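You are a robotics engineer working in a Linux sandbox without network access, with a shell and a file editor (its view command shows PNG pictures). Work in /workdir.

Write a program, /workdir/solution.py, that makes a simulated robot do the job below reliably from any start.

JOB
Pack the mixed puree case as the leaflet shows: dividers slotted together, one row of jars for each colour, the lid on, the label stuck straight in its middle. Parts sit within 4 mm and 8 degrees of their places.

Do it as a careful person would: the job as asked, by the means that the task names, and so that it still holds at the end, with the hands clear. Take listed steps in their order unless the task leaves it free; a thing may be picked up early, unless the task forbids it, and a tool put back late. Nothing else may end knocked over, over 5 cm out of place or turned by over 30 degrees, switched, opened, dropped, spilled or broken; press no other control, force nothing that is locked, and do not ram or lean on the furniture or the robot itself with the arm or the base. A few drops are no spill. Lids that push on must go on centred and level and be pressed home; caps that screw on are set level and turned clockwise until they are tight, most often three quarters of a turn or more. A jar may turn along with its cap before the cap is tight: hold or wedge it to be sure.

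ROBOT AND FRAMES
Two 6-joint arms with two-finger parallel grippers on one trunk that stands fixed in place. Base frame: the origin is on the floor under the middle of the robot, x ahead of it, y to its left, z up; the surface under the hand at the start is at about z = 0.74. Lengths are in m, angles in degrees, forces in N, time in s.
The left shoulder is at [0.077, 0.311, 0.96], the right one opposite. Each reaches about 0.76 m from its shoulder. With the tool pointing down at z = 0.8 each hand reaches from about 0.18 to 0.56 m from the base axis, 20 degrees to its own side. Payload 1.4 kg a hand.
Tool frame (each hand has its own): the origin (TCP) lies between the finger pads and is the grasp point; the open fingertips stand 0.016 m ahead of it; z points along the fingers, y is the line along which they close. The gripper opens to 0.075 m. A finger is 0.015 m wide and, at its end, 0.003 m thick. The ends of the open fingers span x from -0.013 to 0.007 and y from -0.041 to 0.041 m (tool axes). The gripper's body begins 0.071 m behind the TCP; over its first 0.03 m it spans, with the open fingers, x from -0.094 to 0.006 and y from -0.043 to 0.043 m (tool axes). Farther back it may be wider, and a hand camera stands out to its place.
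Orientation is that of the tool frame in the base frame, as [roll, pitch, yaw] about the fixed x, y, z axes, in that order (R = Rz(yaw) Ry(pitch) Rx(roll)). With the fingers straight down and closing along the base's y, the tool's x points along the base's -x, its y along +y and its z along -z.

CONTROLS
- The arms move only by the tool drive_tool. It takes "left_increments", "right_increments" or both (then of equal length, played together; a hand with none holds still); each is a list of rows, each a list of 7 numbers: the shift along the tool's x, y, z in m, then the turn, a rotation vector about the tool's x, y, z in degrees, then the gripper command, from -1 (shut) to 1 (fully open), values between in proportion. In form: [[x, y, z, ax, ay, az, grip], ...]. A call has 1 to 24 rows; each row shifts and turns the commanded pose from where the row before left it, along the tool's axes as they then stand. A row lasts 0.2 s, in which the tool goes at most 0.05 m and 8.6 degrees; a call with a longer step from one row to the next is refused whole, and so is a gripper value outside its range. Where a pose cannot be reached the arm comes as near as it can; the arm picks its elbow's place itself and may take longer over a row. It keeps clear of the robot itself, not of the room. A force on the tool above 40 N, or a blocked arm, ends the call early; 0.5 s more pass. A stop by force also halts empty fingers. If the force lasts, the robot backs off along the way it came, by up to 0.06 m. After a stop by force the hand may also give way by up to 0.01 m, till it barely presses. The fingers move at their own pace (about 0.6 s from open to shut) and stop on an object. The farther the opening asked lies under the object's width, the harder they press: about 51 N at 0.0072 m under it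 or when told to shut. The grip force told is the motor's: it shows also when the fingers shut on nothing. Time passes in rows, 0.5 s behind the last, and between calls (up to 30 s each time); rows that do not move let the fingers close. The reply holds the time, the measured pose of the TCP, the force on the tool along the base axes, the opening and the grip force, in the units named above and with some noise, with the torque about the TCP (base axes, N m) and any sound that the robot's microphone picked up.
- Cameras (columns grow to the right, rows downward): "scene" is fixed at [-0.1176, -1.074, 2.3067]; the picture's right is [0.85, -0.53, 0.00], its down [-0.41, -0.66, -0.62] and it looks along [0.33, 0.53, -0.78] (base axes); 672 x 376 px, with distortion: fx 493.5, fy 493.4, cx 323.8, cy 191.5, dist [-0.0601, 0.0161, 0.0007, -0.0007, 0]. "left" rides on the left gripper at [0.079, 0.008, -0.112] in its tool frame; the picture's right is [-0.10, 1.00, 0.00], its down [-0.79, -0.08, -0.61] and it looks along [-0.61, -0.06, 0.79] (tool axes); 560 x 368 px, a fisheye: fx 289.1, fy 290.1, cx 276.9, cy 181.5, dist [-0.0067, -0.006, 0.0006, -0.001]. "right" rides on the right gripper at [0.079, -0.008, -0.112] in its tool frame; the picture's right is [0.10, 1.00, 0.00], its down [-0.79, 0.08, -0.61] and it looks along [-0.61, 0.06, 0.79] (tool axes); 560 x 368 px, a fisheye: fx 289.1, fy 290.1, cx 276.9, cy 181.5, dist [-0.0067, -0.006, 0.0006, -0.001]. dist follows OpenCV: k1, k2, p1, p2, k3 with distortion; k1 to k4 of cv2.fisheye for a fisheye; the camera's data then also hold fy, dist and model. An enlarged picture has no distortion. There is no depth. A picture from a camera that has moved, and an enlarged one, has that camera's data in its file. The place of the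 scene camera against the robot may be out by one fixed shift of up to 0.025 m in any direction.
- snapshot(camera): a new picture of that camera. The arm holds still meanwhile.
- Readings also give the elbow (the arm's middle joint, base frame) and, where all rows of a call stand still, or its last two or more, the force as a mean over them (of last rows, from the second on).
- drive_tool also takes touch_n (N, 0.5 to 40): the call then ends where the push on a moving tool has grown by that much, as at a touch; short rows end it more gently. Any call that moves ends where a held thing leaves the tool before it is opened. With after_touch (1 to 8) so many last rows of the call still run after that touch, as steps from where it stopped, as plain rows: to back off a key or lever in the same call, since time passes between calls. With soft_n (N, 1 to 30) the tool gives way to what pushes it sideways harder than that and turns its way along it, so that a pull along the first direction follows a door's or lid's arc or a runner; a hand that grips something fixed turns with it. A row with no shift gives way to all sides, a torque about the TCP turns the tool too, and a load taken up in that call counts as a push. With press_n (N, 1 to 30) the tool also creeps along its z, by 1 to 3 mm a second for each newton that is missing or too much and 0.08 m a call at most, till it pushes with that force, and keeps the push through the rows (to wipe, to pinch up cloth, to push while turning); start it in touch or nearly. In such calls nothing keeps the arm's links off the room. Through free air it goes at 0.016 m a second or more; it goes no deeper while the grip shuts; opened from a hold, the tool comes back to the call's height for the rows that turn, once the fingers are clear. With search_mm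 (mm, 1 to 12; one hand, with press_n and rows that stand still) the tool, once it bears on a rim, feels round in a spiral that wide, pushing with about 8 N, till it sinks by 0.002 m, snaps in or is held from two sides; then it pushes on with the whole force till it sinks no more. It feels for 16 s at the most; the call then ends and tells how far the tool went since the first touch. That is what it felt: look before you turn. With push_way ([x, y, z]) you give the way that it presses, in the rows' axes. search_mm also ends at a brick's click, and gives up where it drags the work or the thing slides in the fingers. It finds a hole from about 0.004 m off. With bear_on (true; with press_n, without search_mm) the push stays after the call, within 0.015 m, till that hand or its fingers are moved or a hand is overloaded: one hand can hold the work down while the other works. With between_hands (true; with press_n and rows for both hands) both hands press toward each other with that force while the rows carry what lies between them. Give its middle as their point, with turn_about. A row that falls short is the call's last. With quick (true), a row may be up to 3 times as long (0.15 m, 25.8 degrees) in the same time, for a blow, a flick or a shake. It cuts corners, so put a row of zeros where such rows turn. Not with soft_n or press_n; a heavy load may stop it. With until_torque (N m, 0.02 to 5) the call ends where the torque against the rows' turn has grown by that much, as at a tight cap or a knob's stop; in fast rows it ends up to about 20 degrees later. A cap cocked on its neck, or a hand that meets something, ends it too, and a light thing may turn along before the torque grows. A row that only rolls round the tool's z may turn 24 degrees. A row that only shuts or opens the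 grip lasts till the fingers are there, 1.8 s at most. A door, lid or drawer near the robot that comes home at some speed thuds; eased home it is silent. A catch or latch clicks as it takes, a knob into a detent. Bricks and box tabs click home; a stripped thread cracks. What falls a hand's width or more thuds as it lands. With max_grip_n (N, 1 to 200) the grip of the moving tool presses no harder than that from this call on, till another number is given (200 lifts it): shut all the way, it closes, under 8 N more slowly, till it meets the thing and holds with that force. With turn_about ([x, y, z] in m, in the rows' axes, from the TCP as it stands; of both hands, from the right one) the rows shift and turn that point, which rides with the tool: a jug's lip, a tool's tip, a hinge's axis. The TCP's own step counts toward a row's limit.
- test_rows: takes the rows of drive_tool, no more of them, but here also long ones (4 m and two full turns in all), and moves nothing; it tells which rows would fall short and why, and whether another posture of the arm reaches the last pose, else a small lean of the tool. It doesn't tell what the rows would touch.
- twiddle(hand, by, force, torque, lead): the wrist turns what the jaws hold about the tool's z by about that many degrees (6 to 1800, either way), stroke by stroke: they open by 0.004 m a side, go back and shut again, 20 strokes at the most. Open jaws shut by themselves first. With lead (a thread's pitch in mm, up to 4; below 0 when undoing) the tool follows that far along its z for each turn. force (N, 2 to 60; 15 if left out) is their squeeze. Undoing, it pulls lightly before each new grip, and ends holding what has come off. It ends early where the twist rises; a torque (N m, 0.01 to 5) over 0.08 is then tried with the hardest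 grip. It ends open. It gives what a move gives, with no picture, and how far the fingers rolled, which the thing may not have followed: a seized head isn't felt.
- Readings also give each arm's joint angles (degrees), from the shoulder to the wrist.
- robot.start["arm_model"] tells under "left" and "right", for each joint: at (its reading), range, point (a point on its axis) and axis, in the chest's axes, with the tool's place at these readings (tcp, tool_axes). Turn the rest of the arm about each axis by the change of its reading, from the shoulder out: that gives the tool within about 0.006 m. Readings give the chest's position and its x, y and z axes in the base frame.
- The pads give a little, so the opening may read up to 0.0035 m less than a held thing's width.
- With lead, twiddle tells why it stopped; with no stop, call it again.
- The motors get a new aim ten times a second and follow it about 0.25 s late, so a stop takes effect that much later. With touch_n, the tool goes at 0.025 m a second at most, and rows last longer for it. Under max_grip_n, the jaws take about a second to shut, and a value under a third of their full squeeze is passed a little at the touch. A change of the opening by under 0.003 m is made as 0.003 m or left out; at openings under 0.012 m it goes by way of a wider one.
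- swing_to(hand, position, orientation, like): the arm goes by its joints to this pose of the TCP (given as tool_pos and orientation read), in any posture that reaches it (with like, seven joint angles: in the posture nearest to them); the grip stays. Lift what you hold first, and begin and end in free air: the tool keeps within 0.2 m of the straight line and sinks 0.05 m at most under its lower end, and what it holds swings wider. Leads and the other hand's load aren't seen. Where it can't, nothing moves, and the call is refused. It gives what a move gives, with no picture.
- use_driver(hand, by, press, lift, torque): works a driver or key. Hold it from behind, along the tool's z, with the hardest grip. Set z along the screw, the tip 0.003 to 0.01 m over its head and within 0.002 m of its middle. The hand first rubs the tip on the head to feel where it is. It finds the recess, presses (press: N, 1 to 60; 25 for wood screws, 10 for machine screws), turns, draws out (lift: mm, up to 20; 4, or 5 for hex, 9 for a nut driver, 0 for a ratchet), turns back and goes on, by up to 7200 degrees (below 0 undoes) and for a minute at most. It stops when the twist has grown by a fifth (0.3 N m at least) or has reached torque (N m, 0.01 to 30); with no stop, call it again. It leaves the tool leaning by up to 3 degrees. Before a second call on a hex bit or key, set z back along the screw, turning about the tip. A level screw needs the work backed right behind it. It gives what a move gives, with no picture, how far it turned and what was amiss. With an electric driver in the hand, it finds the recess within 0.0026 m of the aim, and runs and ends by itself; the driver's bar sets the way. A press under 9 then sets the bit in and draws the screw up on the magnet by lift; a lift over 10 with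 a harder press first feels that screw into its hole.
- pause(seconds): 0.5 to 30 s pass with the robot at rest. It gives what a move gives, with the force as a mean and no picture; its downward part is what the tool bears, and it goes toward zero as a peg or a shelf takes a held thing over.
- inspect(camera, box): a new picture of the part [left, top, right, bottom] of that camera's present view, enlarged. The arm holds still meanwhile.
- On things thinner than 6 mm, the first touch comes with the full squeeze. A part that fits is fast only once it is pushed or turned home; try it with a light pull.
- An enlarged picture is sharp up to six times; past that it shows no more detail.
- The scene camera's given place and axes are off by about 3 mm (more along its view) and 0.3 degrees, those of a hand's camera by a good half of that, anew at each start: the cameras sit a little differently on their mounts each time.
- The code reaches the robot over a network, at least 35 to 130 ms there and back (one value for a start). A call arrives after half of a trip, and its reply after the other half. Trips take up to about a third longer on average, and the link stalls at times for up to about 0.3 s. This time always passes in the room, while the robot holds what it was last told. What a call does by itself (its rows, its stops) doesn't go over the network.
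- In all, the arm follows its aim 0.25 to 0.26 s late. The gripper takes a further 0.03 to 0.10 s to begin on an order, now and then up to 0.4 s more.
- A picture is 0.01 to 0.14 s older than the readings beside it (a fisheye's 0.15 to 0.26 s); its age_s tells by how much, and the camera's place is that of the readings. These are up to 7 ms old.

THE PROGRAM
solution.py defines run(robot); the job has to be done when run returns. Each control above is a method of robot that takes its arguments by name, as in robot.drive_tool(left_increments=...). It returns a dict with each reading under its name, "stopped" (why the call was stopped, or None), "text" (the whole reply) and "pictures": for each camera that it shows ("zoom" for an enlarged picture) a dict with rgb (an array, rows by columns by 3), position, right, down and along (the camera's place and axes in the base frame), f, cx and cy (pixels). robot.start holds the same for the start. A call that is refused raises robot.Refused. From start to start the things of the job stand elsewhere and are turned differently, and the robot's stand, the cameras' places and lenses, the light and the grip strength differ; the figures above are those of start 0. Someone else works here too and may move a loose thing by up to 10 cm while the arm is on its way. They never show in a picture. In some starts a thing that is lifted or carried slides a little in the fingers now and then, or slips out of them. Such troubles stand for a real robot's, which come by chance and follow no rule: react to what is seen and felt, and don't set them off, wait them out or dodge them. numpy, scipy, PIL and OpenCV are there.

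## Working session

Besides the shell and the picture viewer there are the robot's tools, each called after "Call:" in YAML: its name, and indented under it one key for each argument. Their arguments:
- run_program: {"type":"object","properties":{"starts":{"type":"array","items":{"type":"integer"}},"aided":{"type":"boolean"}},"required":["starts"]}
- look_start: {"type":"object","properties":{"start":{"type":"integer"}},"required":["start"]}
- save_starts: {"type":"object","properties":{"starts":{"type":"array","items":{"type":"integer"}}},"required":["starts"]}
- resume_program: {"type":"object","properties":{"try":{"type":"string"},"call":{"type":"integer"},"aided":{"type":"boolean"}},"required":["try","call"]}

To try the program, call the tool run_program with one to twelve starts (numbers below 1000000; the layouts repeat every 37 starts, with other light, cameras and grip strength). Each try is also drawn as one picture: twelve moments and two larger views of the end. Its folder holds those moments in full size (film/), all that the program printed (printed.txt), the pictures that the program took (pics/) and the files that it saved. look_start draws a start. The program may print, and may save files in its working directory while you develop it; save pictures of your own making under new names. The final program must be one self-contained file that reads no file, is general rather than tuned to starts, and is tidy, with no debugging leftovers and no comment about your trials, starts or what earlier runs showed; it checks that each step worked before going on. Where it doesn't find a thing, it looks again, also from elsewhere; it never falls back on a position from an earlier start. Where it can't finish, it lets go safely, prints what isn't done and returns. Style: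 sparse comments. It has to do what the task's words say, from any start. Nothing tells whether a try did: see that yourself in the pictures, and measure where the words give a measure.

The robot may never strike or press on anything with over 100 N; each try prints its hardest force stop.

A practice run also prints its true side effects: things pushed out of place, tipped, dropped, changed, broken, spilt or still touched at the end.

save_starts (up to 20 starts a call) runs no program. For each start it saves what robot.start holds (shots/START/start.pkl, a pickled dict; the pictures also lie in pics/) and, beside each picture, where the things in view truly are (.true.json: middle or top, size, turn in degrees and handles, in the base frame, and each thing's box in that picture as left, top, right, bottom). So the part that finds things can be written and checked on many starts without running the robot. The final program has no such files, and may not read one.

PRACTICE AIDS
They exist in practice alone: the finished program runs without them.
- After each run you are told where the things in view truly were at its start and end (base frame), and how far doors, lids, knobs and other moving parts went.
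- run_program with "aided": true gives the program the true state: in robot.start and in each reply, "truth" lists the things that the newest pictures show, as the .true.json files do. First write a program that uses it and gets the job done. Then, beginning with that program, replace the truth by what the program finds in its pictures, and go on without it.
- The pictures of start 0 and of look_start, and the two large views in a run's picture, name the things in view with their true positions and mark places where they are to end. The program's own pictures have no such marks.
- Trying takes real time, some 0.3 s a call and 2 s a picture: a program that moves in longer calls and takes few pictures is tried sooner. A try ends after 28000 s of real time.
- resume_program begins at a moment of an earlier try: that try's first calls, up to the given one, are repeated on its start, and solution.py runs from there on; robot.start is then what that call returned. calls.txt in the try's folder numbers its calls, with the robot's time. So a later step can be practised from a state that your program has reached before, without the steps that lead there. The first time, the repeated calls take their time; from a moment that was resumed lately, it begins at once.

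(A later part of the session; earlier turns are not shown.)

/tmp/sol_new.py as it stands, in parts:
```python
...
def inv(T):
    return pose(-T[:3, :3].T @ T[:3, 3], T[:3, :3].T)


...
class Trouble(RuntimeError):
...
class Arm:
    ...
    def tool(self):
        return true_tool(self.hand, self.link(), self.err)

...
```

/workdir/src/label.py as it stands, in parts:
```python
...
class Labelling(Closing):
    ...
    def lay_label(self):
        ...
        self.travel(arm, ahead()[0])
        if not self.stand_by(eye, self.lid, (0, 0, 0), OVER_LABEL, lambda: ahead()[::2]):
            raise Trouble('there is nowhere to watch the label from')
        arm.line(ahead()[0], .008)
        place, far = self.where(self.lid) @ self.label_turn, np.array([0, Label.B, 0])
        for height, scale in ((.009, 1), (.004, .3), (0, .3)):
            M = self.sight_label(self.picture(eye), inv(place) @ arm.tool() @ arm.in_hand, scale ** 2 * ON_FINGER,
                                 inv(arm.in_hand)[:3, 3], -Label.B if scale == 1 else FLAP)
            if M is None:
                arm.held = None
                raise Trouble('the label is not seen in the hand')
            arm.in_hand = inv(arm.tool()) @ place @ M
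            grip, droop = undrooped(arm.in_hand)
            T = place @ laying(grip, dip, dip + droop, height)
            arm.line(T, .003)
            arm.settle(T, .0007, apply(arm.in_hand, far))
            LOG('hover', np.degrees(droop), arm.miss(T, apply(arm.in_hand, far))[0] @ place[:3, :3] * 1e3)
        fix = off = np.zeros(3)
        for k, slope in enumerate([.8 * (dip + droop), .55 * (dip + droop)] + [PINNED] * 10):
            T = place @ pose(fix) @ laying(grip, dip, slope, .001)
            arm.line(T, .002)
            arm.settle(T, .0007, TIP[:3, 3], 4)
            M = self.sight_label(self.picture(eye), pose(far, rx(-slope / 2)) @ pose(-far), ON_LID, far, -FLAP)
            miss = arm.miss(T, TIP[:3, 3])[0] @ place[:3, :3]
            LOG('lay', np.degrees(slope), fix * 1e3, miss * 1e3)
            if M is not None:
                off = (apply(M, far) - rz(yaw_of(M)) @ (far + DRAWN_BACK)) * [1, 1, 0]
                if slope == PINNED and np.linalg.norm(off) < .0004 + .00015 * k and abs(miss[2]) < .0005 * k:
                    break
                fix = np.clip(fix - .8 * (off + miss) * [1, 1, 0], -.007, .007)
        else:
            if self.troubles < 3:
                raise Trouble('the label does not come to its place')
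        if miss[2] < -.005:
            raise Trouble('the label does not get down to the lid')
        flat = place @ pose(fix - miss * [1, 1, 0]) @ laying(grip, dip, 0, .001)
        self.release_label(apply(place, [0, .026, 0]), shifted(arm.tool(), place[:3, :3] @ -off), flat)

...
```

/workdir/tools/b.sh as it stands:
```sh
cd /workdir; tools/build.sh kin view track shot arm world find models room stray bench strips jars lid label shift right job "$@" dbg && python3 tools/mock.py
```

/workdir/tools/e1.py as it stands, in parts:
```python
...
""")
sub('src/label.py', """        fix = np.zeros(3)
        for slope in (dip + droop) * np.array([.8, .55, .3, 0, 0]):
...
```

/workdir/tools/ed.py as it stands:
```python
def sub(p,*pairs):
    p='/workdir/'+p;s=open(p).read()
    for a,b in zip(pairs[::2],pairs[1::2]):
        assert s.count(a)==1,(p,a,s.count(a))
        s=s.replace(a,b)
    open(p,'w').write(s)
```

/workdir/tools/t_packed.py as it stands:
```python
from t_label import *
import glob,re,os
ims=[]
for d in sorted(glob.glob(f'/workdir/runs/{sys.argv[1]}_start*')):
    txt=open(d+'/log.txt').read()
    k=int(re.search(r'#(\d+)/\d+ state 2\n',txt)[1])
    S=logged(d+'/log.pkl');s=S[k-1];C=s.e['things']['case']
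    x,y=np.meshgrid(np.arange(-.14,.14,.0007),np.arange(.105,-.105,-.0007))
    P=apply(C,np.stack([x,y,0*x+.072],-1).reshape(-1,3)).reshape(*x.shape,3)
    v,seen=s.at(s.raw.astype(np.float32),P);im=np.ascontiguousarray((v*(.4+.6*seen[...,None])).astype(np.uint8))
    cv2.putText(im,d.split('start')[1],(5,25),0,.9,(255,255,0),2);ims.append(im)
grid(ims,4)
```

Call:
run_program:
  starts: [165,101,102,103,104,105,106,107,108,109,110,172]

```text
start 165: the program ran to its end; ended at 2084 s after 1277 calls; force stops 0; side effects: none; picture: runs/082_start165/film.png
truly, at the start (base frame, m): puree case middle [0.452, -0.128, 0.777], turned -92.0 degrees; long divider strip middle [0.349, -0.405, 0.772], turned -90.0 degrees; long divider strip middle [0.379, -0.405, 0.772], turned -90.0 degrees; short divider strip middle [0.409, -0.405, 0.773], turned -90.0 degrees; short divider strip middle [0.439, -0.405, 0.773], turned -90.0 degrees; short divider strip middle [0.469, -0.405, 0.773], turned -90.0 degrees; puree jar middle [0.373, 0.402, 0.774], turned -24.0 degrees; puree jar middle [0.593, 0.196, 0.774], turned 162.0 degrees; puree jar middle [0.493, 0.168, 0.774], turned 66.0 degrees; puree jar middle [0.655, -0.227, 0.774], turned 132.0 degrees; puree jar middle [0.454, 0.425, 0.774], turned -77.0 degrees; puree jar middle [0.66, -0.007, 0.774], turned 6.0 degrees; puree jar middle [0.65, 0.111, 0.774], turned -72.0 degrees; puree jar middle [0.338, 0.047, 0.774], turned 143.0 degrees; puree jar middle [0.494, 0.283, 0.774], turned 68.0 degrees; puree jar middle [0.362, 0.171, 0.774], turned -59.0 degrees
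truly, at the end (base frame, m): puree case middle [0.456, -0.128, 0.777], turned -86.0 degrees; case lid middle [0.457, -0.126, 0.804], turned -86.0 degrees; case label middle [0.458, -0.126, 0.818], turned -84.0 degrees; strip holder middle [0.41, -0.405, 0.752], turned -90.0 degrees; lid rest middle [0.597, -0.456, 0.767], turned -93.0 degrees

start 101: the program ran to its end; ended at 1658 s after 1087 calls; force stops 0; side effects: none; picture: runs/082_start101/film.png
truly, at the start (base frame, m): puree case middle [0.453, -0.101, 0.777], turned -93.0 degrees; long divider strip middle [0.278, -0.322, 0.772], turned -93.0 degrees; long divider strip middle [0.308, -0.324, 0.772], turned -93.0 degrees; short divider strip middle [0.338, -0.326, 0.773], turned -93.0 degrees; short divider strip middle [0.368, -0.327, 0.773], turned -93.0 degrees; short divider strip middle [0.398, -0.329, 0.773], turned -93.0 degrees; puree jar middle [0.519, 0.451, 0.774], turned -60.0 degrees; puree jar middle [0.547, 0.189, 0.774], turned -168.0 degrees; puree jar middle [0.381, 0.18, 0.774], turned 24.0 degrees; puree jar middle [0.605, -0.116, 0.774], turned 26.0 degrees; puree jar middle [0.28, 0.166, 0.774], turned 168.0 degrees; puree jar middle [0.583, 0.101, 0.774], turned 114.0 degrees; puree jar middle [0.42, 0.459, 0.774], turned -46.0 degrees; puree jar middle [0.478, 0.11, 0.774], turned 73.0 degrees; puree jar middle [0.543, 0.305, 0.774], turned 172.0 degrees; puree jar middle [0.308, 0.267, 0.774], turned -40.0 degrees
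truly, at the end (base frame, m): puree case middle [0.454, -0.102, 0.777], turned -94.0 degrees; case lid middle [0.455, -0.101, 0.804], turned -94.0 degrees; case label middle [0.456, -0.101, 0.818], turned -93.0 degrees; strip holder middle [0.341, -0.326, 0.752], turned -93.0 degrees; nozzle cap middle [0.402, 0.625, 0.749], turned -55.0 degrees; nozzle cap middle [0.332, 0.665, 0.749], turned -95.0 degrees; nozzle cap middle [0.402, 0.71, 0.749], turned -75.0 degrees; lid rest middle [0.603, -0.377, 0.767], turned -91.0 degrees

start 102: the program ran to its end; ended at 1793 s after 1130 calls; force stops 0; side effects: none; picture: runs/082_start102/film.png
truly, at the start (base frame, m): puree case middle [0.407, -0.043, 0.777], turned -92.0 degrees; long divider strip middle [0.237, -0.331, 0.772], turned -89.0 degrees; long divider strip middle [0.267, -0.33, 0.772], turned -89.0 degrees; short divider strip middle [0.297, -0.329, 0.773], turned -89.0 degrees; short divider strip middle [0.327, -0.329, 0.773], turned -89.0 degrees; short divider strip middle [0.357, -0.328, 0.773], turned -89.0 degrees; puree jar middle [0.447, 0.441, 0.774], turned 19.0 degrees; puree jar middle [0.352, 0.432, 0.774], turned -169.0 degrees; puree jar middle [0.272, 0.226, 0.774], turned -10.0 degrees; puree jar middle [0.301, 0.151, 0.774], turned -5.0 degrees; puree jar middle [0.252, 0.48, 0.774], turned -68.0 degrees; puree jar middle [0.549, -0.017, 0.774], turned 103.0 degrees; puree jar middle [0.407, 0.324, 0.774], turned 154.0 degrees; puree jar middle [0.214, 0.09, 0.774], turned 142.0 degrees; puree jar middle [0.557, 0.135, 0.774], turned 128.0 degrees; puree jar middle [0.324, 0.355, 0.774], turned 164.0 degrees
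truly, at the end (base frame, m): puree case middle [0.407, -0.045, 0.777], turned -92.0 degrees; case lid middle [0.408, -0.044, 0.804], turned -92.0 degrees; case label middle [0.411, -0.044, 0.818], turned -89.0 degrees; strip holder middle [0.3, -0.329, 0.752], turned -89.0 degrees; nozzle cap middle [0.352, 0.675, 0.749], turned -55.0 degrees; lid rest middle [0.534, -0.342, 0.767], turned -98.0 degrees; label feeder middle [0.59, 0.371, 0.777], turned -102.0 degrees; nozzle cap middle [0.352, 0.76, 0.749], turned -75.0 degrees

start 103: the program ran to its end; ended at 1632 s after 1109 calls; force stops 0; side effects: none; picture: runs/082_start103/film.png
truly, at the start (base frame, m): puree case middle [0.457, -0.068, 0.777], turned -95.0 degrees; long divider strip middle [0.294, -0.341, 0.772], turned -97.0 degrees; long divider strip middle [0.323, -0.344, 0.772], turned -97.0 degrees; short divider strip middle [0.353, -0.348, 0.773], turned -97.0 degrees; short divider strip middle [0.383, -0.352, 0.773], turned -97.0 degrees; short divider strip middle [0.413, -0.355, 0.773], turned -97.0 degrees; puree jar middle [0.416, 0.361, 0.774], turned 107.0 degrees; puree jar middle [0.43, 0.273, 0.774], turned -137.0 degrees; puree jar middle [0.301, 0.176, 0.774], turned -68.0 degrees; puree jar middle [0.302, -0.04, 0.774], turned 133.0 degrees; puree jar middle [0.317, 0.39, 0.774], turned 132.0 degrees; puree jar middle [0.611, 0.116, 0.774], turned -118.0 degrees; puree jar middle [0.528, 0.413, 0.774], turned 114.0 degrees; puree jar middle [0.303, 0.057, 0.774], turned -55.0 degrees; puree jar middle [0.619, 0.439, 0.774], turned -19.0 degrees; puree jar middle [0.331, 0.3, 0.774], turned -54.0 degrees
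truly, at the end (base frame, m): puree case middle [0.461, -0.069, 0.777], turned -89.0 degrees; case lid middle [0.461, -0.068, 0.804], turned -89.0 degrees; case label middle [0.461, -0.069, 0.818], turned -87.0 degrees; strip holder middle [0.354, -0.348, 0.752], turned -98.0 degrees; nozzle cap middle [0.402, 0.625, 0.749], turned -55.0 degrees; nozzle cap middle [0.332, 0.665, 0.749], turned -95.0 degrees; lid rest middle [0.548, -0.349, 0.767], turned -93.0 degrees

start 104: the program ran to its end; ended at 1772 s after 1139 calls; force stops 0; side effects: none; picture: runs/082_start104/film.png
truly, at the start (base frame, m): puree case middle [0.379, -0.026, 0.777], turned -89.0 degrees; long divider strip middle [0.277, -0.284, 0.772], turned -89.0 degrees; long divider strip middle [0.307, -0.284, 0.772], turned -89.0 degrees; short divider strip middle [0.337, -0.283, 0.773], turned -89.0 degrees; short divider strip middle [0.367, -0.283, 0.773], turned -89.0 degrees; short divider strip middle [0.397, -0.282, 0.773], turned -89.0 degrees; puree jar middle [0.427, 0.417, 0.774], turned 31.0 degrees; puree jar middle [0.42, 0.194, 0.774], turned -62.0 degrees; puree jar middle [0.565, 0.152, 0.774], turned 119.0 degrees; puree jar middle [0.25, 0.231, 0.774], turned 91.0 degrees; puree jar middle [0.347, 0.384, 0.774], turned -89.0 degrees; puree jar middle [0.556, 0.49, 0.774], turned -78.0 degrees; puree jar middle [0.324, 0.153, 0.774], turned 72.0 degrees; puree jar middle [0.549, 0.041, 0.774], turned 157.0 degrees; puree jar middle [0.363, 0.294, 0.774], turned -162.0 degrees; puree jar middle [0.262, 0.324, 0.774], turned -23.0 degrees
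truly, at the end (base frame, m): puree case middle [0.482, -0.029, 0.777], turned -92.0 degrees; case lid middle [0.484, -0.027, 0.804], turned -92.0 degrees; case label middle [0.484, -0.027, 0.818], turned -91.0 degrees; strip holder middle [0.341, -0.283, 0.752], turned -90.0 degrees; nozzle cap middle [0.352, 0.675, 0.749], turned -55.0 degrees; lid rest middle [0.534, -0.344, 0.767], turned -87.0 degrees; nozzle cap middle [0.282, 0.715, 0.749], turned -95.0 degrees; label feeder middle [0.606, 0.356, 0.777], turned -95.0 degrees; nozzle cap middle [0.352, 0.76, 0.749], turned -75.0 degrees; nozzle cap middle [0.282, 0.8, 0.749], turned -115.0 degrees

start 105: the program ran to its end; ended at 1836 s after 1156 calls; force stops 0; side effects: none; picture: runs/082_start105/film.png
truly, at the start (base frame, m): puree case middle [0.616, -0.095, 0.777], turned -172.0 degrees; long divider strip middle [0.402, -0.399, 0.772], turned -89.0 degrees; long divider strip middle [0.432, -0.399, 0.772], turned -89.0 degrees; short divider strip middle [0.462, -0.398, 0.773], turned -89.0 degrees; short divider strip middle [0.492, -0.398, 0.773], turned -89.0 degrees; short divider strip middle [0.522, -0.397, 0.773], turned -89.0 degrees; puree jar middle [0.483, 0.404, 0.774], turned -85.0 degrees; puree jar middle [0.531, 0.284, 0.774], turned -70.0 degrees; puree jar middle [0.411, -0.181, 0.774], turned 144.0 degrees; puree jar middle [0.515, 0.1, 0.774], turned 165.0 degrees; puree jar middle [0.38, 0.487, 0.774], turned -169.0 degrees; puree jar middle [0.692, 0.151, 0.774], turned 170.0 degrees; puree jar middle [0.42, 0.324, 0.774], turned 119.0 degrees; puree jar middle [0.508, 0.179, 0.774], turned 104.0 degrees; puree jar middle [0.628, 0.337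, 0.774], turned 82.0 degrees; puree jar middle [0.422, 0.181, 0.774], turned 156.0 degrees
truly, at the end (base frame, m): puree case middle [0.466, -0.074, 0.777], turned 172.0 degrees; case lid middle [0.467, -0.073, 0.804], turned -8.0 degrees; case label middle [0.466, -0.074, 0.818], turned 173.0 degrees; strip holder middle [0.461, -0.398, 0.752], turned -89.0 degrees; nozzle cap middle [0.432, 0.665, 0.749], turned -95.0 degrees; nozzle cap middle [0.502, 0.625, 0.749], turned -55.0 degrees; nozzle cap middle [0.432, 0.75, 0.749], turned -115.0 degrees; nozzle cap middle [0.502, 0.71, 0.749], turned -75.0 degrees; lid rest middle [0.651, -0.365, 0.767], turned -93.0 degrees

start 106: the program ran to its end; ended at 1581 s after 1046 calls; force stops 0; side effects: none; picture: runs/082_start106/film.png
truly, at the start (base frame, m): puree case middle [0.448, 0.007, 0.777], turned 3.0 degrees; long divider strip middle [0.364, -0.254, 0.772], turned -89.0 degrees; long divider strip middle [0.394, -0.253, 0.772], turned -89.0 degrees; short divider strip middle [0.424, -0.252, 0.773], turned -89.0 degrees; short divider strip middle [0.454, -0.252, 0.773], turned -89.0 degrees; short divider strip middle [0.484, -0.251, 0.773], turned -89.0 degrees; puree jar middle [0.373, 0.572, 0.774], turned 176.0 degrees; puree jar middle [0.679, 0.087, 0.774], turned -120.0 degrees; puree jar middle [0.69, 0.22, 0.774], turned 113.0 degrees; puree jar middle [0.517, 0.566, 0.774], turned 71.0 degrees; puree jar middle [0.402, 0.375, 0.774], turned 131.0 degrees; puree jar middle [0.524, 0.219, 0.774], turned 54.0 degrees; puree jar middle [0.564, 0.392, 0.774], turned -92.0 degrees; puree jar middle [0.338, 0.207, 0.774], turned -56.0 degrees; puree jar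 middle [0.45, 0.463, 0.774], turned 148.0 degrees; puree jar middle [0.429, 0.209, 0.774], turned 83.0 degrees
truly, at the end (base frame, m): puree case middle [0.45, 0.003, 0.777], turned 1.0 degrees; case lid middle [0.452, 0.005, 0.804], turned 1.0 degrees; case label middle [0.45, 0.004, 0.818], turned -178.0 degrees; strip holder middle [0.426, -0.252, 0.752], turned -89.0 degrees; nozzle cap middle [0.382, 0.765, 0.749], turned -95.0 degrees; lid rest middle [0.622, -0.299, 0.767], turned -88.0 degrees

start 107: the program ran to its end; ended at 1819 s after 1142 calls; force stops 0; side effects: none; picture: runs/082_start107/film.png
truly, at the start (base frame, m): puree case middle [0.401, -0.135, 0.777], turned -83.0 degrees; long divider strip middle [0.246, -0.442, 0.772], turned -91.0 degrees; long divider strip middle [0.276, -0.442, 0.772], turned -91.0 degrees; short divider strip middle [0.306, -0.443, 0.773], turned -91.0 degrees; short divider strip middle [0.336, -0.443, 0.773], turned -91.0 degrees; short divider strip middle [0.366, -0.443, 0.773], turned -91.0 degrees; puree jar middle [0.469, 0.358, 0.774], turned -33.0 degrees; puree jar middle [0.446, 0.227, 0.774], turned 108.0 degrees; puree jar middle [0.252, 0.128, 0.774], turned 97.0 degrees; puree jar middle [0.578, -0.135, 0.774], turned 180.0 degrees; puree jar middle [0.268, 0.392, 0.774], turned 96.0 degrees; puree jar middle [0.46, 0.1, 0.774], turned -168.0 degrees; puree jar middle [0.578, -0.061, 0.774], turned -91.0 degrees; puree jar middle [0.227, -0.058, 0.774], turned -34.0 degrees; puree jar middle [0.353, 0.402, 0.774], turned 42.0 degrees; puree jar middle [0.257, 0.298, 0.774], turned 118.0 degrees
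truly, at the end (base frame, m): puree case middle [0.45, -0.104, 0.777], turned -69.0 degrees; case lid middle [0.451, -0.105, 0.804], turned -69.0 degrees; case label middle [0.452, -0.105, 0.818], turned -70.0 degrees; strip holder middle [0.308, -0.443, 0.752], turned -91.0 degrees; nozzle cap middle [0.352, 0.575, 0.749], turned -55.0 degrees; nozzle cap middle [0.282, 0.615, 0.749], turned -95.0 degrees; lid rest middle [0.511, -0.441, 0.767], turned -96.0 degrees; nozzle cap middle [0.352, 0.66, 0.749], turned -75.0 degrees; nozzle cap middle [0.282, 0.7, 0.749], turned -115.0 degrees

start 108: the program ran to its end; ended at 1697 s after 1061 calls; force stops 0; side effects: none; picture: runs/082_start108/film.png
truly, at the start (base frame, m): puree case middle [0.441, 0.003, 0.777], turned 177.0 degrees; long divider strip middle [0.277, -0.296, 0.772], turned -90.0 degrees; long divider strip middle [0.307, -0.296, 0.772], turned -90.0 degrees; short divider strip middle [0.337, -0.296, 0.773], turned -90.0 degrees; short divider strip middle [0.367, -0.296, 0.773], turned -90.0 degrees; short divider strip middle [0.397, -0.296, 0.773], turned -90.0 degrees; puree jar middle [0.605, 0.501, 0.774], turned 133.0 degrees; puree jar middle [0.507, 0.273, 0.774], turned 16.0 degrees; puree jar middle [0.389, 0.291, 0.774], turned 42.0 degrees; puree jar middle [0.645, 0.123, 0.774], turned 164.0 degrees; puree jar middle [0.403, 0.383, 0.774], turned 155.0 degrees; puree jar middle [0.473, 0.155, 0.774], turned -64.0 degrees; puree jar middle [0.475, 0.47, 0.774], turned 108.0 degrees; puree jar middle [0.311, 0.154, 0.774], turned -157.0 degrees; puree jar middle [0.591, 0.2, 0.774], turned -95.0 degrees; puree jar middle [0.38, 0.478, 0.774],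 turned 147.0 degrees
truly, at the end (base frame, m): puree case middle [0.441, -0.003, 0.777], turned 177.0 degrees; case lid middle [0.441, -0.001, 0.804], turned -3.0 degrees; case label middle [0.441, -0.001, 0.818], turned 178.0 degrees; strip holder middle [0.34, -0.296, 0.752], turned -90.0 degrees; nozzle cap middle [0.402, 0.675, 0.749], turned -55.0 degrees; lid rest middle [0.547, -0.371, 0.767], turned -88.0 degrees; nozzle cap middle [0.332, 0.715, 0.749], turned -95.0 degrees; nozzle cap middle [0.402, 0.76, 0.749], turned -75.0 degrees; nozzle cap middle [0.332, 0.8, 0.749], turned -115.0 degrees

start 109: the program ran to its end; ended at 1613 s after 1081 calls; force stops 0; side effects: none; picture: runs/082_start109/film.png
truly, at the start (base frame, m): puree case middle [0.458, -0.009, 0.777], turned -180.0 degrees; long divider strip middle [0.288, -0.249, 0.772], turned -90.0 degrees; long divider strip middle [0.318, -0.249, 0.772], turned -90.0 degrees; short divider strip middle [0.348, -0.249, 0.773], turned -90.0 degrees; short divider strip middle [0.378, -0.249, 0.773], turned -90.0 degrees; short divider strip middle [0.408, -0.249, 0.773], turned -90.0 degrees; puree jar middle [0.606, 0.535, 0.774], turned 22.0 degrees; puree jar middle [0.352, 0.568, 0.774], turned 37.0 degrees; puree jar middle [0.313, 0.218, 0.774], turned 142.0 degrees; puree jar middle [0.364, 0.132, 0.774], turned 180.0 degrees; puree jar middle [0.317, 0.459, 0.774], turned -73.0 degrees; puree jar middle [0.442, 0.181, 0.774], turned -64.0 degrees; puree jar middle [0.408, 0.435, 0.774], turned -52.0 degrees; puree jar middle [0.511, 0.285, 0.774], turned 6.0 degrees; puree jar middle [0.601, 0.301, 0.774], turned 178.0 degrees; puree jar middle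 [0.318, 0.367, 0.774], turned -39.0 degrees
truly, at the end (base frame, m): puree case middle [0.453, -0.009, 0.777], turned 179.0 degrees; case lid middle [0.454, -0.007, 0.804], turned -1.0 degrees; case label middle [0.454, -0.008, 0.818], turned -179.0 degrees; strip holder middle [0.351, -0.249, 0.752], turned -90.0 degrees; nozzle cap middle [0.402, 0.725, 0.749], turned -55.0 degrees; nozzle cap middle [0.332, 0.765, 0.749], turned -95.0 degrees; lid rest middle [0.552, -0.253, 0.767], turned -91.0 degrees

start 110: the program ran to its end; ended at 1742 s after 1141 calls; force stops 0; side effects: none; picture: runs/082_start110/film.png
truly, at the start (base frame, m): puree case middle [0.578, -0.074, 0.777], turned -90.0 degrees; long divider strip middle [0.354, -0.326, 0.772], turned -84.0 degrees; long divider strip middle [0.384, -0.323, 0.772], turned -84.0 degrees; short divider strip middle [0.413, -0.319, 0.773], turned -84.0 degrees; short divider strip middle [0.443, -0.316, 0.773], turned -84.0 degrees; short divider strip middle [0.473, -0.312, 0.773], turned -84.0 degrees; puree jar middle [0.651, 0.408, 0.774], turned -66.0 degrees; puree jar middle [0.58, 0.309, 0.774], turned -178.0 degrees; puree jar middle [0.377, 0.129, 0.774], turned -65.0 degrees; puree jar middle [0.54, 0.098, 0.774], turned 167.0 degrees; puree jar middle [0.482, 0.184, 0.774], turned -91.0 degrees; puree jar middle [0.654, 0.096, 0.774], turned 19.0 degrees; puree jar middle [0.485, 0.306, 0.774], turned 146.0 degrees; puree jar middle [0.403, -0.108, 0.774], turned -109.0 degrees; puree jar middle [0.382, 0.464, 0.774], turned -148.0 degrees; puree jar middle [0.387, 0.216, 0.774], turned -51.0 degrees
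truly, at the end (base frame, m): puree case middle [0.552, -0.041, 0.777], turned -99.0 degrees; case lid middle [0.554, -0.042, 0.804], turned -99.0 degrees; case label middle [0.557, -0.043, 0.818], turned -98.0 degrees; strip holder middle [0.415, -0.319, 0.752], turned -84.0 degrees; nozzle cap middle [0.382, 0.665, 0.749], turned -95.0 degrees; nozzle cap middle [0.452, 0.625, 0.749], turned -55.0 degrees; lid rest middle [0.606, -0.417, 0.767], turned -90.0 degrees; nozzle cap middle [0.452, 0.71, 0.749], turned -75.0 degrees; nozzle cap middle [0.382, 0.75, 0.749], turned -115.0 degrees

start 172: the program ran to its end; ended at 1774 s after 1137 calls; force stops 0; side effects: none; picture: runs/082_start172/film.png
truly, at the start (base frame, m): puree case middle [0.34, -0.186, 0.777], turned -94.0 degrees; long divider strip middle [0.277, -0.453, 0.772], turned -95.0 degrees; long divider strip middle [0.307, -0.456, 0.772], turned -95.0 degrees; short divider strip middle [0.337, -0.459, 0.773], turned -95.0 degrees; short divider strip middle [0.367, -0.461, 0.773], turned -95.0 degrees; short divider strip middle [0.397, -0.464, 0.773], turned -95.0 degrees; puree jar middle [0.454, 0.363, 0.774], turned -80.0 degrees; puree jar middle [0.57, -0.035, 0.774], turned 25.0 degrees; puree jar middle [0.403, 0.251, 0.774], turned -156.0 degrees; puree jar middle [0.352, 0.009, 0.774], turned -121.0 degrees; puree jar middle [0.244, 0.244, 0.774], turned -107.0 degrees; puree jar middle [0.457, 0.163, 0.774], turned -17.0 degrees; puree jar middle [0.55, 0.07, 0.774], turned 166.0 degrees; puree jar middle [0.264, 0.079, 0.774], turned -28.0 degrees; puree jar middle [0.25, 0.37, 0.774], turned -113.0 degrees; puree jar middle [0.347, 0.103, 0.774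], turned 96.0 degrees
truly, at the end (base frame, m): puree case middle [0.389, -0.182, 0.777], turned -72.0 degrees; case lid middle [0.391, -0.182, 0.804], turned -72.0 degrees; case label middle [0.391, -0.182, 0.818], turned -71.0 degrees; strip holder middle [0.338, -0.459, 0.752], turned -95.0 degrees; nozzle cap middle [0.352, 0.525, 0.749], turned -55.0 degrees; nozzle cap middle [0.282, 0.565, 0.749], turned -95.0 degrees; nozzle cap middle [0.352, 0.61, 0.749], turned -75.0 degrees; lid rest middle [0.553, -0.492, 0.767], turned -97.0 degrees
```

```bash
cd /workdir/runs; for d in 082_start*; do echo "$d $(cat $d/printed.txt | head -3 | cut -c1-150) | $(grep ' laid ' $d/log.txt | tail -1 | cut -d' ' -f3-) | corners $(grep -c ' corners' $d/log.txt)"; grep " note \(trouble\|caught\|slide\|loose\)\| text " $d/log.txt | cut -c1-170 | sed 's/^/     /'; done
```

```text
082_start101  | (-0.0006 0.0009 0.0006|[0.8 0.6 0.8]) | corners 2
     #69/375 note caught purple jar 1 0.04605 [ 0. -1.]
     #100/607 note caught green jar 1 0.07524 [0. 0.]
     #136/886 note trouble the case is not seen under the lid
082_start102  | (0.0004 0.0018 0.0006|[1.  0.4 3.1]) | corners 2
     #114/715 note caught orange jar 1 0.04877 [0. 1.]
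     #114/723 note caught orange jar 1 0.04923 [-1.  -2.4]
     #144/946 note trouble the label is not seen in the hand
     #148/959 note trouble the label is not seen on the lid
     #152/979 note trouble the label is not seen in the hand
     #156/993 note trouble the label is not seen on the lid
082_start103  | (0.0003 -0.0000 0.0005|[0.7 0.4 2. ]) | corners 2
     #19/45 note slide right (0.4540 -0.0701 0.7400|[ 0.   0.  84.3]) (0.4543 -0.0698 0.7400|[ 0.   0.  92.4]) (-0.0084 0.0860 0.0757|[180.  28. 180.])
     #111/722 note caught orange jar 2 0.07313 [ 0. -2.]
082_start104  | (-0.0003 -0.0003 0.0005|[0.6 0.5 0.6]) | corners 2
     #31/77 note slide left (0.3735 -0.0274 0.7400|[ 0.   0.  90.8]) (0.4738 -0.0271 0.7400|[ 0.   0.  90.8]) (0.0084 0.0860 0.0757|[180.  28.  -0.])
     #88/409 text ['stopped in row 7 (left hand): the held thing left the tool; the commanded pose is now the measured one']
     #88/410 note loose purple jar 3 0
     #88/410 note trouble the purple jar 3 slipped out
     #114/511 note caught purple jar 4 0.06744 [-1. -1.]
     #114/521 note caught purple jar 4 0.06894 [-3.3 -3.6]
082_start105  | (0.0004 0.0010 0.0005|[-0.6  0.7  1.8]) | corners 2
     #25/60 note slide left (0.6153 -0.0954 0.7400|[0.  0.  7.7]) (0.4650 -0.0669 0.7400|[ 0.   0.  -8.3]) (-0.1165 0.0396 0.0736|[180.  40.  90.])
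     #86/475 text ["right hand out of reach, approached as far as the arm can: row 1 (row 1: the arm can't take that pose from this posture; short by 0.0 m and 3.0 degrees)"]
     #118/705 note trouble the orange jar 3 is not where it was
     #143/814 note caught orange jar 2 0.04949 [ 0. -1.]
     #143/830 note caught orange jar 2 0.04785 [ 2.2 -3.7]
082_start106  | (0.0009 0.0009 0.0005|[-0.6  0.7  1.2]) | corners 3
     #109/651 note caught green jar 2 0.06757 [1. 0.]
082_start107  | (0.0004 0.0006 0.0007|[ 0.7  0.2 -0.7]) | corners 2
     #25/63 note slide right (0.3984 -0.1363 0.7400|[ 0.   0.  96.3]) (0.4428 -0.1057 0.7400|[  0.    0.  112.4]) (-0.0594 0.0860 0.0779|[180.   5. 180.])
     #101/554 text ['heard: thud', 'stopped in row 7 (left hand): the held thing left the tool; the commanded pose is now the measured one']
     #101/555 note loose green jar 3 0
     #101/555 note trouble the green jar 3 slipped out
082_start108  | (-0.0002 -0.0002 0.0005|[-0.7  0.7  0.6]) | corners 2
     #67/348 note trouble the purple jar 2 is not where it was
082_start109  | (-0.0002 0.0008 0.0005|[-0.5  0.6  1.2]) | corners 2
     #19/45 note slide left (0.4566 -0.0082 0.7400|[   0.     0.  -179.2]) (0.4411 -0.0092 0.7400|[   0.     0.  -179.6]) (0.1165 -0.0084 0.0757|[-180.   28.  -90.])
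     #60/324 note trouble the purple jar 1 is not where it was
082_start110  | (0.0001 0.0031 0.0005|[0.6 0.4 0.8]) | corners 2
     #31/82 note slide right (0.5699 -0.0759 0.7400|[ 0.   0.  89.9]) (0.5408 -0.0451 0.7400|[ 0.   0.  81.9]) (0.0789 0.0860 0.0736|[180.  40. 180.])
     #49/188 note caught long strip 2 0.0621 0
     #49/202 note caught long strip 2 0.06156 0
     #160/966 note trouble the case is not seen under the lid
082_start165  | (0.0001 0.0007 0.0007|[0.8 0.3 2. ]) | corners 2
     #19/45 note slide right (0.4466 -0.1295 0.7400|[ 0.  0. 88.]) (0.4469 -0.1296 0.7400|[ 0.  0. 96.]) (0.0816 0.0860 0.0757|[180.  28. 180.])
     #34/140 note caught long strip 2 0.06304 0
     #61/337 text ['stopped in row 8 (right hand): the held thing left the tool; the commanded pose is now the measured one']
     #61/338 note loose purple jar 1 0
     #61/338 note trouble the purple jar 1 slipped out
     #137/815 note trouble the fingers missed the cap of the orange jar 2
     #156/883 note caught orange jar 3 0.04749 [0. 1.]
     #156/890 note caught orange jar 3 0.04842 [ 1.1 -2.3]
     #172/1014 text ['stopped in row 1 (right hand): the held thing left the tool; the commanded pose is now the measured one']
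     #172/1016 note trouble stopped in row 1 (right hand): the held thing left the tool; the commanded pose is now the measured one
082_start172  | (0.0001 0.0005 0.0006|[ 0.7 -0.1  0.8]) | corners 2
     #19/44 note slide right (0.3412 -0.1858 0.7400|[ 0.   0.  86.2]) (0.3849 -0.1858 0.7400|[  0.    0.  110.1]) (-0.0024 -0.0860 0.0779|[180.   5. 180.])
     #73/393 text ['stopped in row 10 (right hand): the held thing left the tool; the commanded pose is now the measured one']
     #73/394 note loose purple jar 2 0
     #73/394 note trouble the purple jar 2 slipped out
     #114/594 text ['stopped in row 7 (right hand): the held thing left the tool; the commanded pose is now the measured one']
     #114/595 note loose green jar 2 0
     #114/595 note trouble the green jar 2 slipped out
```

```bash
cd /workdir/tools; python t_packed.py 082 2>&1 | tail -3
```

```text
(no output)
```

View /tmp/m.png

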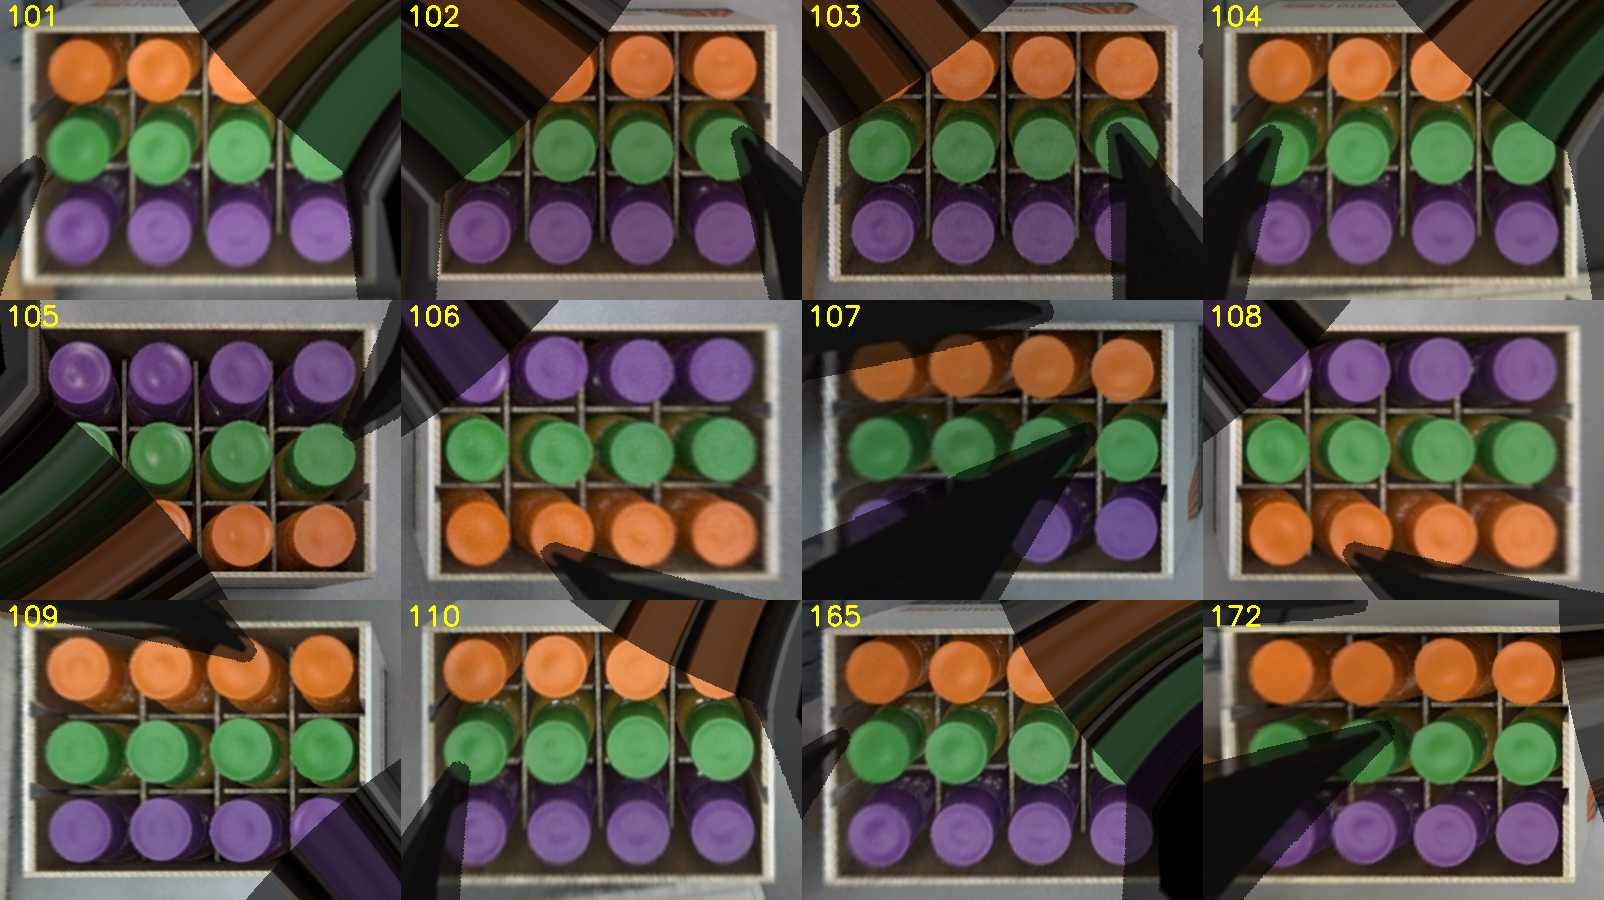

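```bash
cd /workdir/runs; sed -n '/#140\//,$p' 082_start102/log.txt | grep -v "peel\|press" | cut -c1-190 | head -70; echo; grep -A45 "label plan" 082_start110/log.txt | grep -v "peel\|press" | cut -c1-190;  grep -B6 -A14 "#172/1014 text" 082_start165/log.txt | cut -c1-170
```

```text
#140/914 check left label n46/75 odd0.9
#140/914 check left label n71/71 odd0.9
#140/927 state 1
#140/930 outlook 0.8478 0.7145
#141/932 check right lid n127/127 odd0.5
#142/934 sight n127/127 odd0.5 n48/79 odd0.7 (0.0015 0.0351 0.0174|[-31.1  -3.4   1. ])
#142/941 hover 2.08 [-0.1 -0.1  0.6]
#143/942 sight n130/130 odd0.5 n51/53 odd0.9 (0.0010 0.0395 0.0099|[-29.8  -2.6   0.8])
#143/945 hover 0.7653 [ 0.1  0.4 -0. ]
#144/946 sight n131/131 odd0.6 n30/53 odd1.4 (-0.0008 0.0393 0.0069|[-27.8  -1.8   1.6])
#144/946 note trouble the label is not seen in the hand
#144/946 state 1
#145/951 check right lid n140/140 odd1.0
#145/951 sight n140/140 odd0.8 None
#146/953 check right lid n111/111 odd1.4
#146/953 sight n111/111 odd0.9 None
#147/955 check right lid n139/140 odd1.7
#147/955 sight n140/140 odd1.4 None
#148/958 spot left label None 0.2726 (0.5230 0.3850 0.8150|[  0.   0. -84.])
#148/958 spot left label None 0.1693 (0.5170 0.4090 0.8150|[  0.   0. -72.])
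#148/958 spot left label None 0.1557 (0.5140 0.2890 0.8150|[   0.    0. -102.])
#148/958 spot left label None 0.1389 (0.5410 0.2830 0.8150|[   0.    0. -102.])
#148/958 spot left label None 0.1368 (0.4990 0.3880 0.8150|[   0.    0. -108.])
#148/959 note trouble the label is not seen on the lid
#148/959 state 1
#148/962 state 1
#148/965 outlook 0.8478 0.7034
#149/968 check right lid n120/122 odd1.0
#150/970 sight n120/122 odd0.7 n59/80 odd0.7 (-0.0030 0.0370 0.0231|[-29.6   2.3   2.5])
#150/975 hover 1.598 [ 0.4  0.5 -0.1]
#151/976 sight n120/122 odd0.8 n47/53 odd1.4 (0.0008 0.0396 0.0111|[-29.   -1.   -0.5])
#151/978 hover 0.004415 [ 0.1 -0.3 -0.5]
#152/979 sight n120/123 odd0.8 n30/53 odd0.3 (-0.0003 0.0384 0.0048|[-28.9  -0.9   0.3])
#152/979 note trouble the label is not seen in the hand
#152/979 state 1
#153/985 check right lid n139/139 odd1.8
#153/985 sight n139/139 odd0.9 None
#154/987 check right lid n109/109 odd1.1
#154/987 sight n109/109 odd0.7 None
#155/989 check right lid n140/140 odd1.2
#155/989 sight n140/140 odd1.1 None
#156/992 spot left label None 0.2841 (0.7000 0.1990 0.8150|[  0.   0. -42.])
#156/992 spot left label None 0.2695 (0.5230 0.3820 0.8150|[  0.   0. -84.])
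#156/992 spot left label None 0.2394 (0.9100 -0.0050 0.8150|[  0.   0. -42.])
#156/992 spot left label None 0.2392 (0.7210 0.1870 0.8150|[  0.   0. -42.])
#156/992 spot left label None 0.2341 (0.8140 0.0340 0.8150|[  0.   0. -42.])
#156/993 note trouble the label is not seen on the lid
#156/993 state 1
#156/996 state 1
#156/999 outlook 0.8696 0.7335
#157/1002 check right lid n135/136 odd0.6
#158/1004 sight n135/136 odd0.6 n59/84 odd1.5 (-0.0057 0.0372 0.0144|[-31.9  -1.2   2.4])
#158/1011 hover 2.633 [0.3 0.5 2. ]
#159/1012 sight n133/136 odd0.8 n53/53 odd0.5 (-0.0009 0.0378 0.0077|[-31.2  -2.2   1.8])
#159/1013 hover 2.143 [ 0.3 -0.   0.6]
#160/1014 sight n134/138 odd0.8 n48/53 odd1.6 (-0.0008 0.0404 0.0063|[-29.3  -1.9   1.3])
#160/1021 hover -0.03281 [-0.7  0.1  0.1]
#161/1027 sight n135/138 odd0.7 n30/37 odd1.3 (-0.0041 0.0405 -0.0005|[-12.3   0.3   1.7])
#161/1027 lay 23.17 [0. 0. 0.] [0.6 0.1 2. ]
#162/1031 sight n136/138 odd0.7 n24/37 odd0.9 (-0.0024 0.0393 -0.0002|[-8.5  0.2  1.5])
#162/1031 lay 15.93 [ 1.9 -0.1  0. ] [-0.4 -0.3 -0.7]
#163/1035 sight n136/139 odd0.7 n25/37 odd0.8 (-0.0035 0.0390 -0.0001|[-6.8  0.1  0.8])
#163/1035 lay 11 [ 1.9 -0.1  0. ] [ 0.1 -0.1  0.2]
#164/1037 sight n136/139 odd0.7 n24/37 odd0.8 (-0.0028 0.0392 -0.0001|[-6.7  0.1  0.9])
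#164/1037 lay 11 [ 1.9 -0.1  0. ] [-0.1 -0.2 -0.1]
#165/1039 sight n136/139 odd0.7 n26/37 odd0.8 (-0.0029 0.0392 -0.0001|[-6.7  0.1  1. ])
#165/1039 lay 11 [ 1.9 -0.1  0. ] [ 0.  -0.1 -0.1]
#166/1041 sight n136/139 odd0.7 n22/37 odd0.9 (-0.0032 0.0392 -0.0001|[-6.1  0.1  1.2])
#166/1041 lay 11 [ 1.9 -0.1  0. ] [ 0.3 -0.   0.1]
#167/1044 sight n136/138 odd0.7 n25/37 odd0.8 (-0.0034 0.0383 -0.0000|[-6.9  0.1  0.9])

#170/1022 note label plan (0.6765 0.2770 0.8162|[  0.    0.  -87.2]) -1 [-16. -90.  29.]
#171/1026 check left label n92/92 odd0.8
#171/1037 state 1
#171/1039 outlook 0.8478 0.6284
#172/1041 check right lid n119/119 odd0.5
#173/1043 sight n116/116 odd0.4 n79/79 odd2.2 (0.0013 0.0357 0.0116|[-37.6   2.7  -2.2])
#173/1044 hover 8.787 [0.2 0.3 0.5]
#174/1045 sight n117/117 odd0.4 n53/53 odd0.2 (-0.0005 0.0377 0.0086|[-37.8   2.9  -2. ])
#174/1048 hover 8.712 [ 0.5 -0.1  0.3]
#175/1049 sight n118/119 odd1.2 n53/53 odd0.4 (-0.0016 0.0386 0.0041|[-37.6   3.2  -1.3])
#175/1054 hover 8.431 [-0.4  0.2 -0.2]
#176/1058 sight n115/116 odd0.5 n26/37 odd0.7 (-0.0028 0.0392 -0.0003|[-16.4   0.1   0.4])
#176/1058 lay 29.94 [0. 0. 0.] [ 0.5 -0.   0.4]
#177/1060 sight n116/116 odd0.5 n32/37 odd0.6 (-0.0025 0.0381 -0.0000|[-12.7   0.1   0.6])
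#177/1060 lay 20.59 [0. 0. 0.] [ 0.2  0.4 -0.5]
#178/1063 sight n115/116 odd0.5 n33/37 odd0.8 (0.0002 0.0408 -0.0003|[-6.7  0.1  0.6])
#178/1063 lay 11 [1.4 1.7 0. ] [-0.3 -0.4 -0.8]
#178/1063 note pin (0.5681 -0.0487 0.8344|[-180.    32.  -153.7])
#178/1069 crept [-0.7  0.7  0.1]
#178/1073 settled [ 0.2 -0.1  0.1]
#178/1074 pinned [-0.6 -0.5 -0.4]
#179/1085 check right lid n145/145 odd1.3
#179/1085 sight n145/145 odd0.4 n91/92 odd1.2 (-0.0005 0.0412 0.0009|[0.5 1.4 0.8])
#179/1085 laid (-0.0000 0.0032 0.0006|[0.5 1.4 0.8])
#169/995 state 2
#170/1000 check right lid n175/177 odd0.6
#171/1002 check right lid n161/162 odd0.9
#171/1002 note strain 3.832
#171/1002 note lid plan (0.5100 -0.5790 0.7691|[ 0.   0.  87.2]) [-45.  90.  42.  24.]
#172/1006 check right lid n103/122 odd1.1
#172/1014 text ['stopped in row 1 (right hand): the held thing left the tool; the commanded pose is now the measured one']
#172/1014 stopped right stopped in row 1 (right hand): the held thing left the tool; the commanded pose is now the measured one
#172/1016 note trouble stopped in row 1 (right hand): the held thing left the tool; the commanded pose is now the measured one
#172/1016 state 2
#173/1024 check right case n104/104 odd0.5
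#174/1026 check right case n97/97 odd0.7
#180/1041 check left case n111/111 odd0.6
#181/1043 check left case n105/105 odd1.1
#186/1055 cap purple jar 1 n28/48 odd0.7 1 1
#186/1055 cap purple jar 1 n27/48 odd0.6 1 1
#186/1055 cap purple jar 1 n45/48 odd0.5 1 1
#186/1055 cap purple jar 1 n47/48 odd0.3 1 1
#186/1055 cap purple jar 2 n28/37 odd0.3 1 0.7917
#186/1055 cap purple jar 2 n32/40 odd0.4 1 0.8958
#186/1055 cap purple jar 2 n41/48 odd0.8 1 1
```

```bash
cd /workdir/tools; cat > t_back.py <<'E'
import glob,re,numpy as np
rows=[]
for d in sorted(glob.glob('/workdir/runs/06[4-9]_start*')+glob.glob('/workdir/runs/0[78]*_start*')):
    try:t=open(d+'/log.txt').read()
    except: continue
    L=re.findall(r' laid \((\S+) (\S+) \S+\|\[\s*\S+\s+\S+\s+(\S+?)\s*\]',t)
    if not L or 'note pin' not in t: continue
    pre=t[:t.rindex('note pin')]
    s=re.findall(r' sight .*\((\S+) (\S+) (\S+)\|\[\s*(\S+)\s+\S+\s+(\S+?)\s*\]',pre)
    lay=re.findall(r' lay (\S+) \[(.*?)\] \[(.*?)\]',pre);hov=re.findall(r' hover (\S+)',pre)
    plan=re.findall(r'label plan .*\) (\S+) \[(.*?)\]',pre)
    if not(s and lay and plan): continue
    x,y,z,sl,yaw=map(float,s[-1]);fx,fy,fyaw=map(float,L[-1])
    nl=len(re.findall(r' lay 11',pre[pre.rindex(' hover'):]))
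    pin=re.findall(r' pinned \[(.*?)\]',t)[-1]
    rows.append((fy*1e3,d.split('/')[-1],'fx %.1f'%(fx*1e3),'yaw',fyaw,'seen y %.1f'%(y*1e3-38),'back %.1f'%((y-.038-fy)*1e3),'slope',sl,'droop',hov[-1],'n',nl,'fix',lay[-1][1],'plan',*plan[-1],'pinned',pin))
R=sorted(rows);y=np.array([r[0] for r in R]);print(len(y),y.mean(),y.std(),np.percentile(y,[0,5,25,50,75,95,100]))
for r in R[:5]+R[-12:]:print(*r)
fx=np.array([float(r[2].split()[1]) for r in R]);print('x',fx.mean(),fx.std(),fx.min(),fx.max())
for n in (1,2,3): 
    v=np.array([r[0] for r in R if min(r[12],3)==n]);print(n,len(v),v.mean(),v.std())
dr=np.array([float(r[10]) for r in R]);print('corr droop',np.corrcoef(dr,y)[0,1])
E
python t_back.py
```

```text
84 0.29404761904761906 0.899649560143148 [-2.9   -1.07  -0.3    0.3    0.8    1.755  3.1  ]
-2.9 068_start98 fx 1.2 yaw 0.0 seen y 2.2 back 5.1 slope -7.3 droop 7.666 n 3 fix  0.3 -0.6  0.  plan -1 -24.  90.  29. pinned  0.9 -1.2  0.4
-1.9 066_start63 fx 1.6 yaw 1.1 seen y 1.8 back 3.7 slope -6.2 droop 7.282 n 3 fix -0.5 -0.5  0.  plan 1  8. 90. 29. pinned  1.3 -0.1 -0.1
-1.7 066_start112 fx -2.1 yaw 2.5 seen y 2.6 back 4.3 slope -6.4 droop 6.748 n 3 fix 0.6 0.5 0.  plan 1 16. 90. 29. pinned -1.  -2.3 -0.8
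-1.2 064_start58 fx 0.6 yaw -0.3 seen y 2.3 back 3.5 slope -6.0 droop 8.469 n 2 fix 0.1 1.  0.  plan -1 -8. 90. 29. pinned -0.1 -0.6  1. 
-1.1 068_start121 fx 0.1 yaw 0.5 seen y 2.2 back 3.3 slope -6.6 droop 6.276 n 2 fix -0.3 -1.4  0.  plan -1 -24.  90.  29. pinned  0.1 -0.   0.7
1.2 066_start111 fx -1.3 yaw -0.3 seen y 2.5 back 1.3 slope -6.1 droop 6.911 n 2 fix -0.1  0.6  0.  plan -1 -8. 90. 29. pinned -0.9 -1.  -0.3
1.2 066_start96 fx 0.1 yaw -0.2 seen y 3.0 back 1.8 slope -6.3 droop 6.616 n 2 fix  2.1 -0.4  0.  plan -1  -8. -90.  29. pinned  0.3 -0.5  0.9
1.2 072_start34 fx -0.4 yaw 0.9 seen y 2.5 back 1.3 slope -6.6 droop 5.426 n 2 fix 0.1 0.5 0.  plan -1  -0. -90.  29. pinned -1.  -1.2 -0.2
1.3 068_start122 fx -0.6 yaw 1.6 seen y 2.6 back 1.3 slope -6.4 droop 7.326 n 3 fix 0.5 2.4 0.  plan -1 -16. -90.  29. pinned -3.9 -3.1 -0.4
1.3 070_start31 fx 0.8 yaw 0.8 seen y 2.9 back 1.6 slope -6.8 droop 7.126 n 5 fix 0.5 1.3 0.  plan 1   8. -90.  29. pinned -1.8 -1.4 -0.3
1.3 079_start133 fx 1.1 yaw 0.9 seen y 2.7 back 1.4 slope -7.2 droop 7.354 n 1 fix 1.4 0.8 0.  plan -1  -8. -90.  29. pinned  0.  -0.2  0.4
1.5 068_start118 fx -1.0 yaw 0.8 seen y 3.0 back 1.5 slope -5.9 droop 4.367 n 1 fix -0.1  1.2  0.  plan -1  -0. -90.  29. pinned  0.1 -0.3  0.7
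1.8 068_start120 fx 0.2 yaw 1.3 seen y 2.6 back 0.8 slope -6.4 droop 6.039 n 1 fix 1.2 0.9 0.  plan -1  -0. -90.  29. pinned -1.1  0.2 -0.3
1.8 082_start102 fx 0.4 yaw 3.1 seen y 1.9 back 0.1 slope -7.0 droop -0.03281 n 8 fix 3.4 1.  0.  plan 1 -8. 90. 29. pinned -0.2  0.3  0.5
1.9 068_start123 fx 0.7 yaw -0.2 seen y 2.8 back 0.9 slope -7.4 droop 5.277 n 3 fix  0.2 -0.8  0.  plan -1 -16.  90.  29. pinned -0.1  1.2  0.2
2.3 068_start117 fx -0.2 yaw 0.0 seen y 3.5 back 1.2 slope -7.3 droop 5.5 n 3 fix  0.2 -1.4  0.  plan -1 -8. 90. 29. pinned -0.4  0.8  1. 
3.1 082_start110 fx 0.1 yaw 0.8 seen y 2.8 back -0.3 slope -6.7 droop 8.431 n 1 fix 1.4 1.7 0.  plan -1 -16. -90.  29. pinned -0.6 -0.5 -0.4
x 0.34047619047619054 0.8712496563665438 -2.1 3.0
1 24 0.44583333333333336 0.9078266935685223
2 26 0.19615384615384615 0.6601169880178985
3 34 0.261764705882353 1.0295672151535475
corr droop -0.20467223839849452
```

```bash
cd /workdir/tools; cat > /tmp/e.py <<'E'
from ed import sub
sub('src/label.py', """            if M is None:
                arm.held = None
                raise Trouble('the label is not seen in the hand')
            arm.in_hand = inv(arm.tool()) @ place @ M
""", """            if M is not None:
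                arm.in_hand = inv(arm.tool()) @ place @ M
            elif scale == 1:
                arm.held = None
                raise Trouble('the label is not seen in the hand')
""")
E
PYTHONPATH=. python /tmp/e.py; ./b.sh x3
```

```text
ok
```

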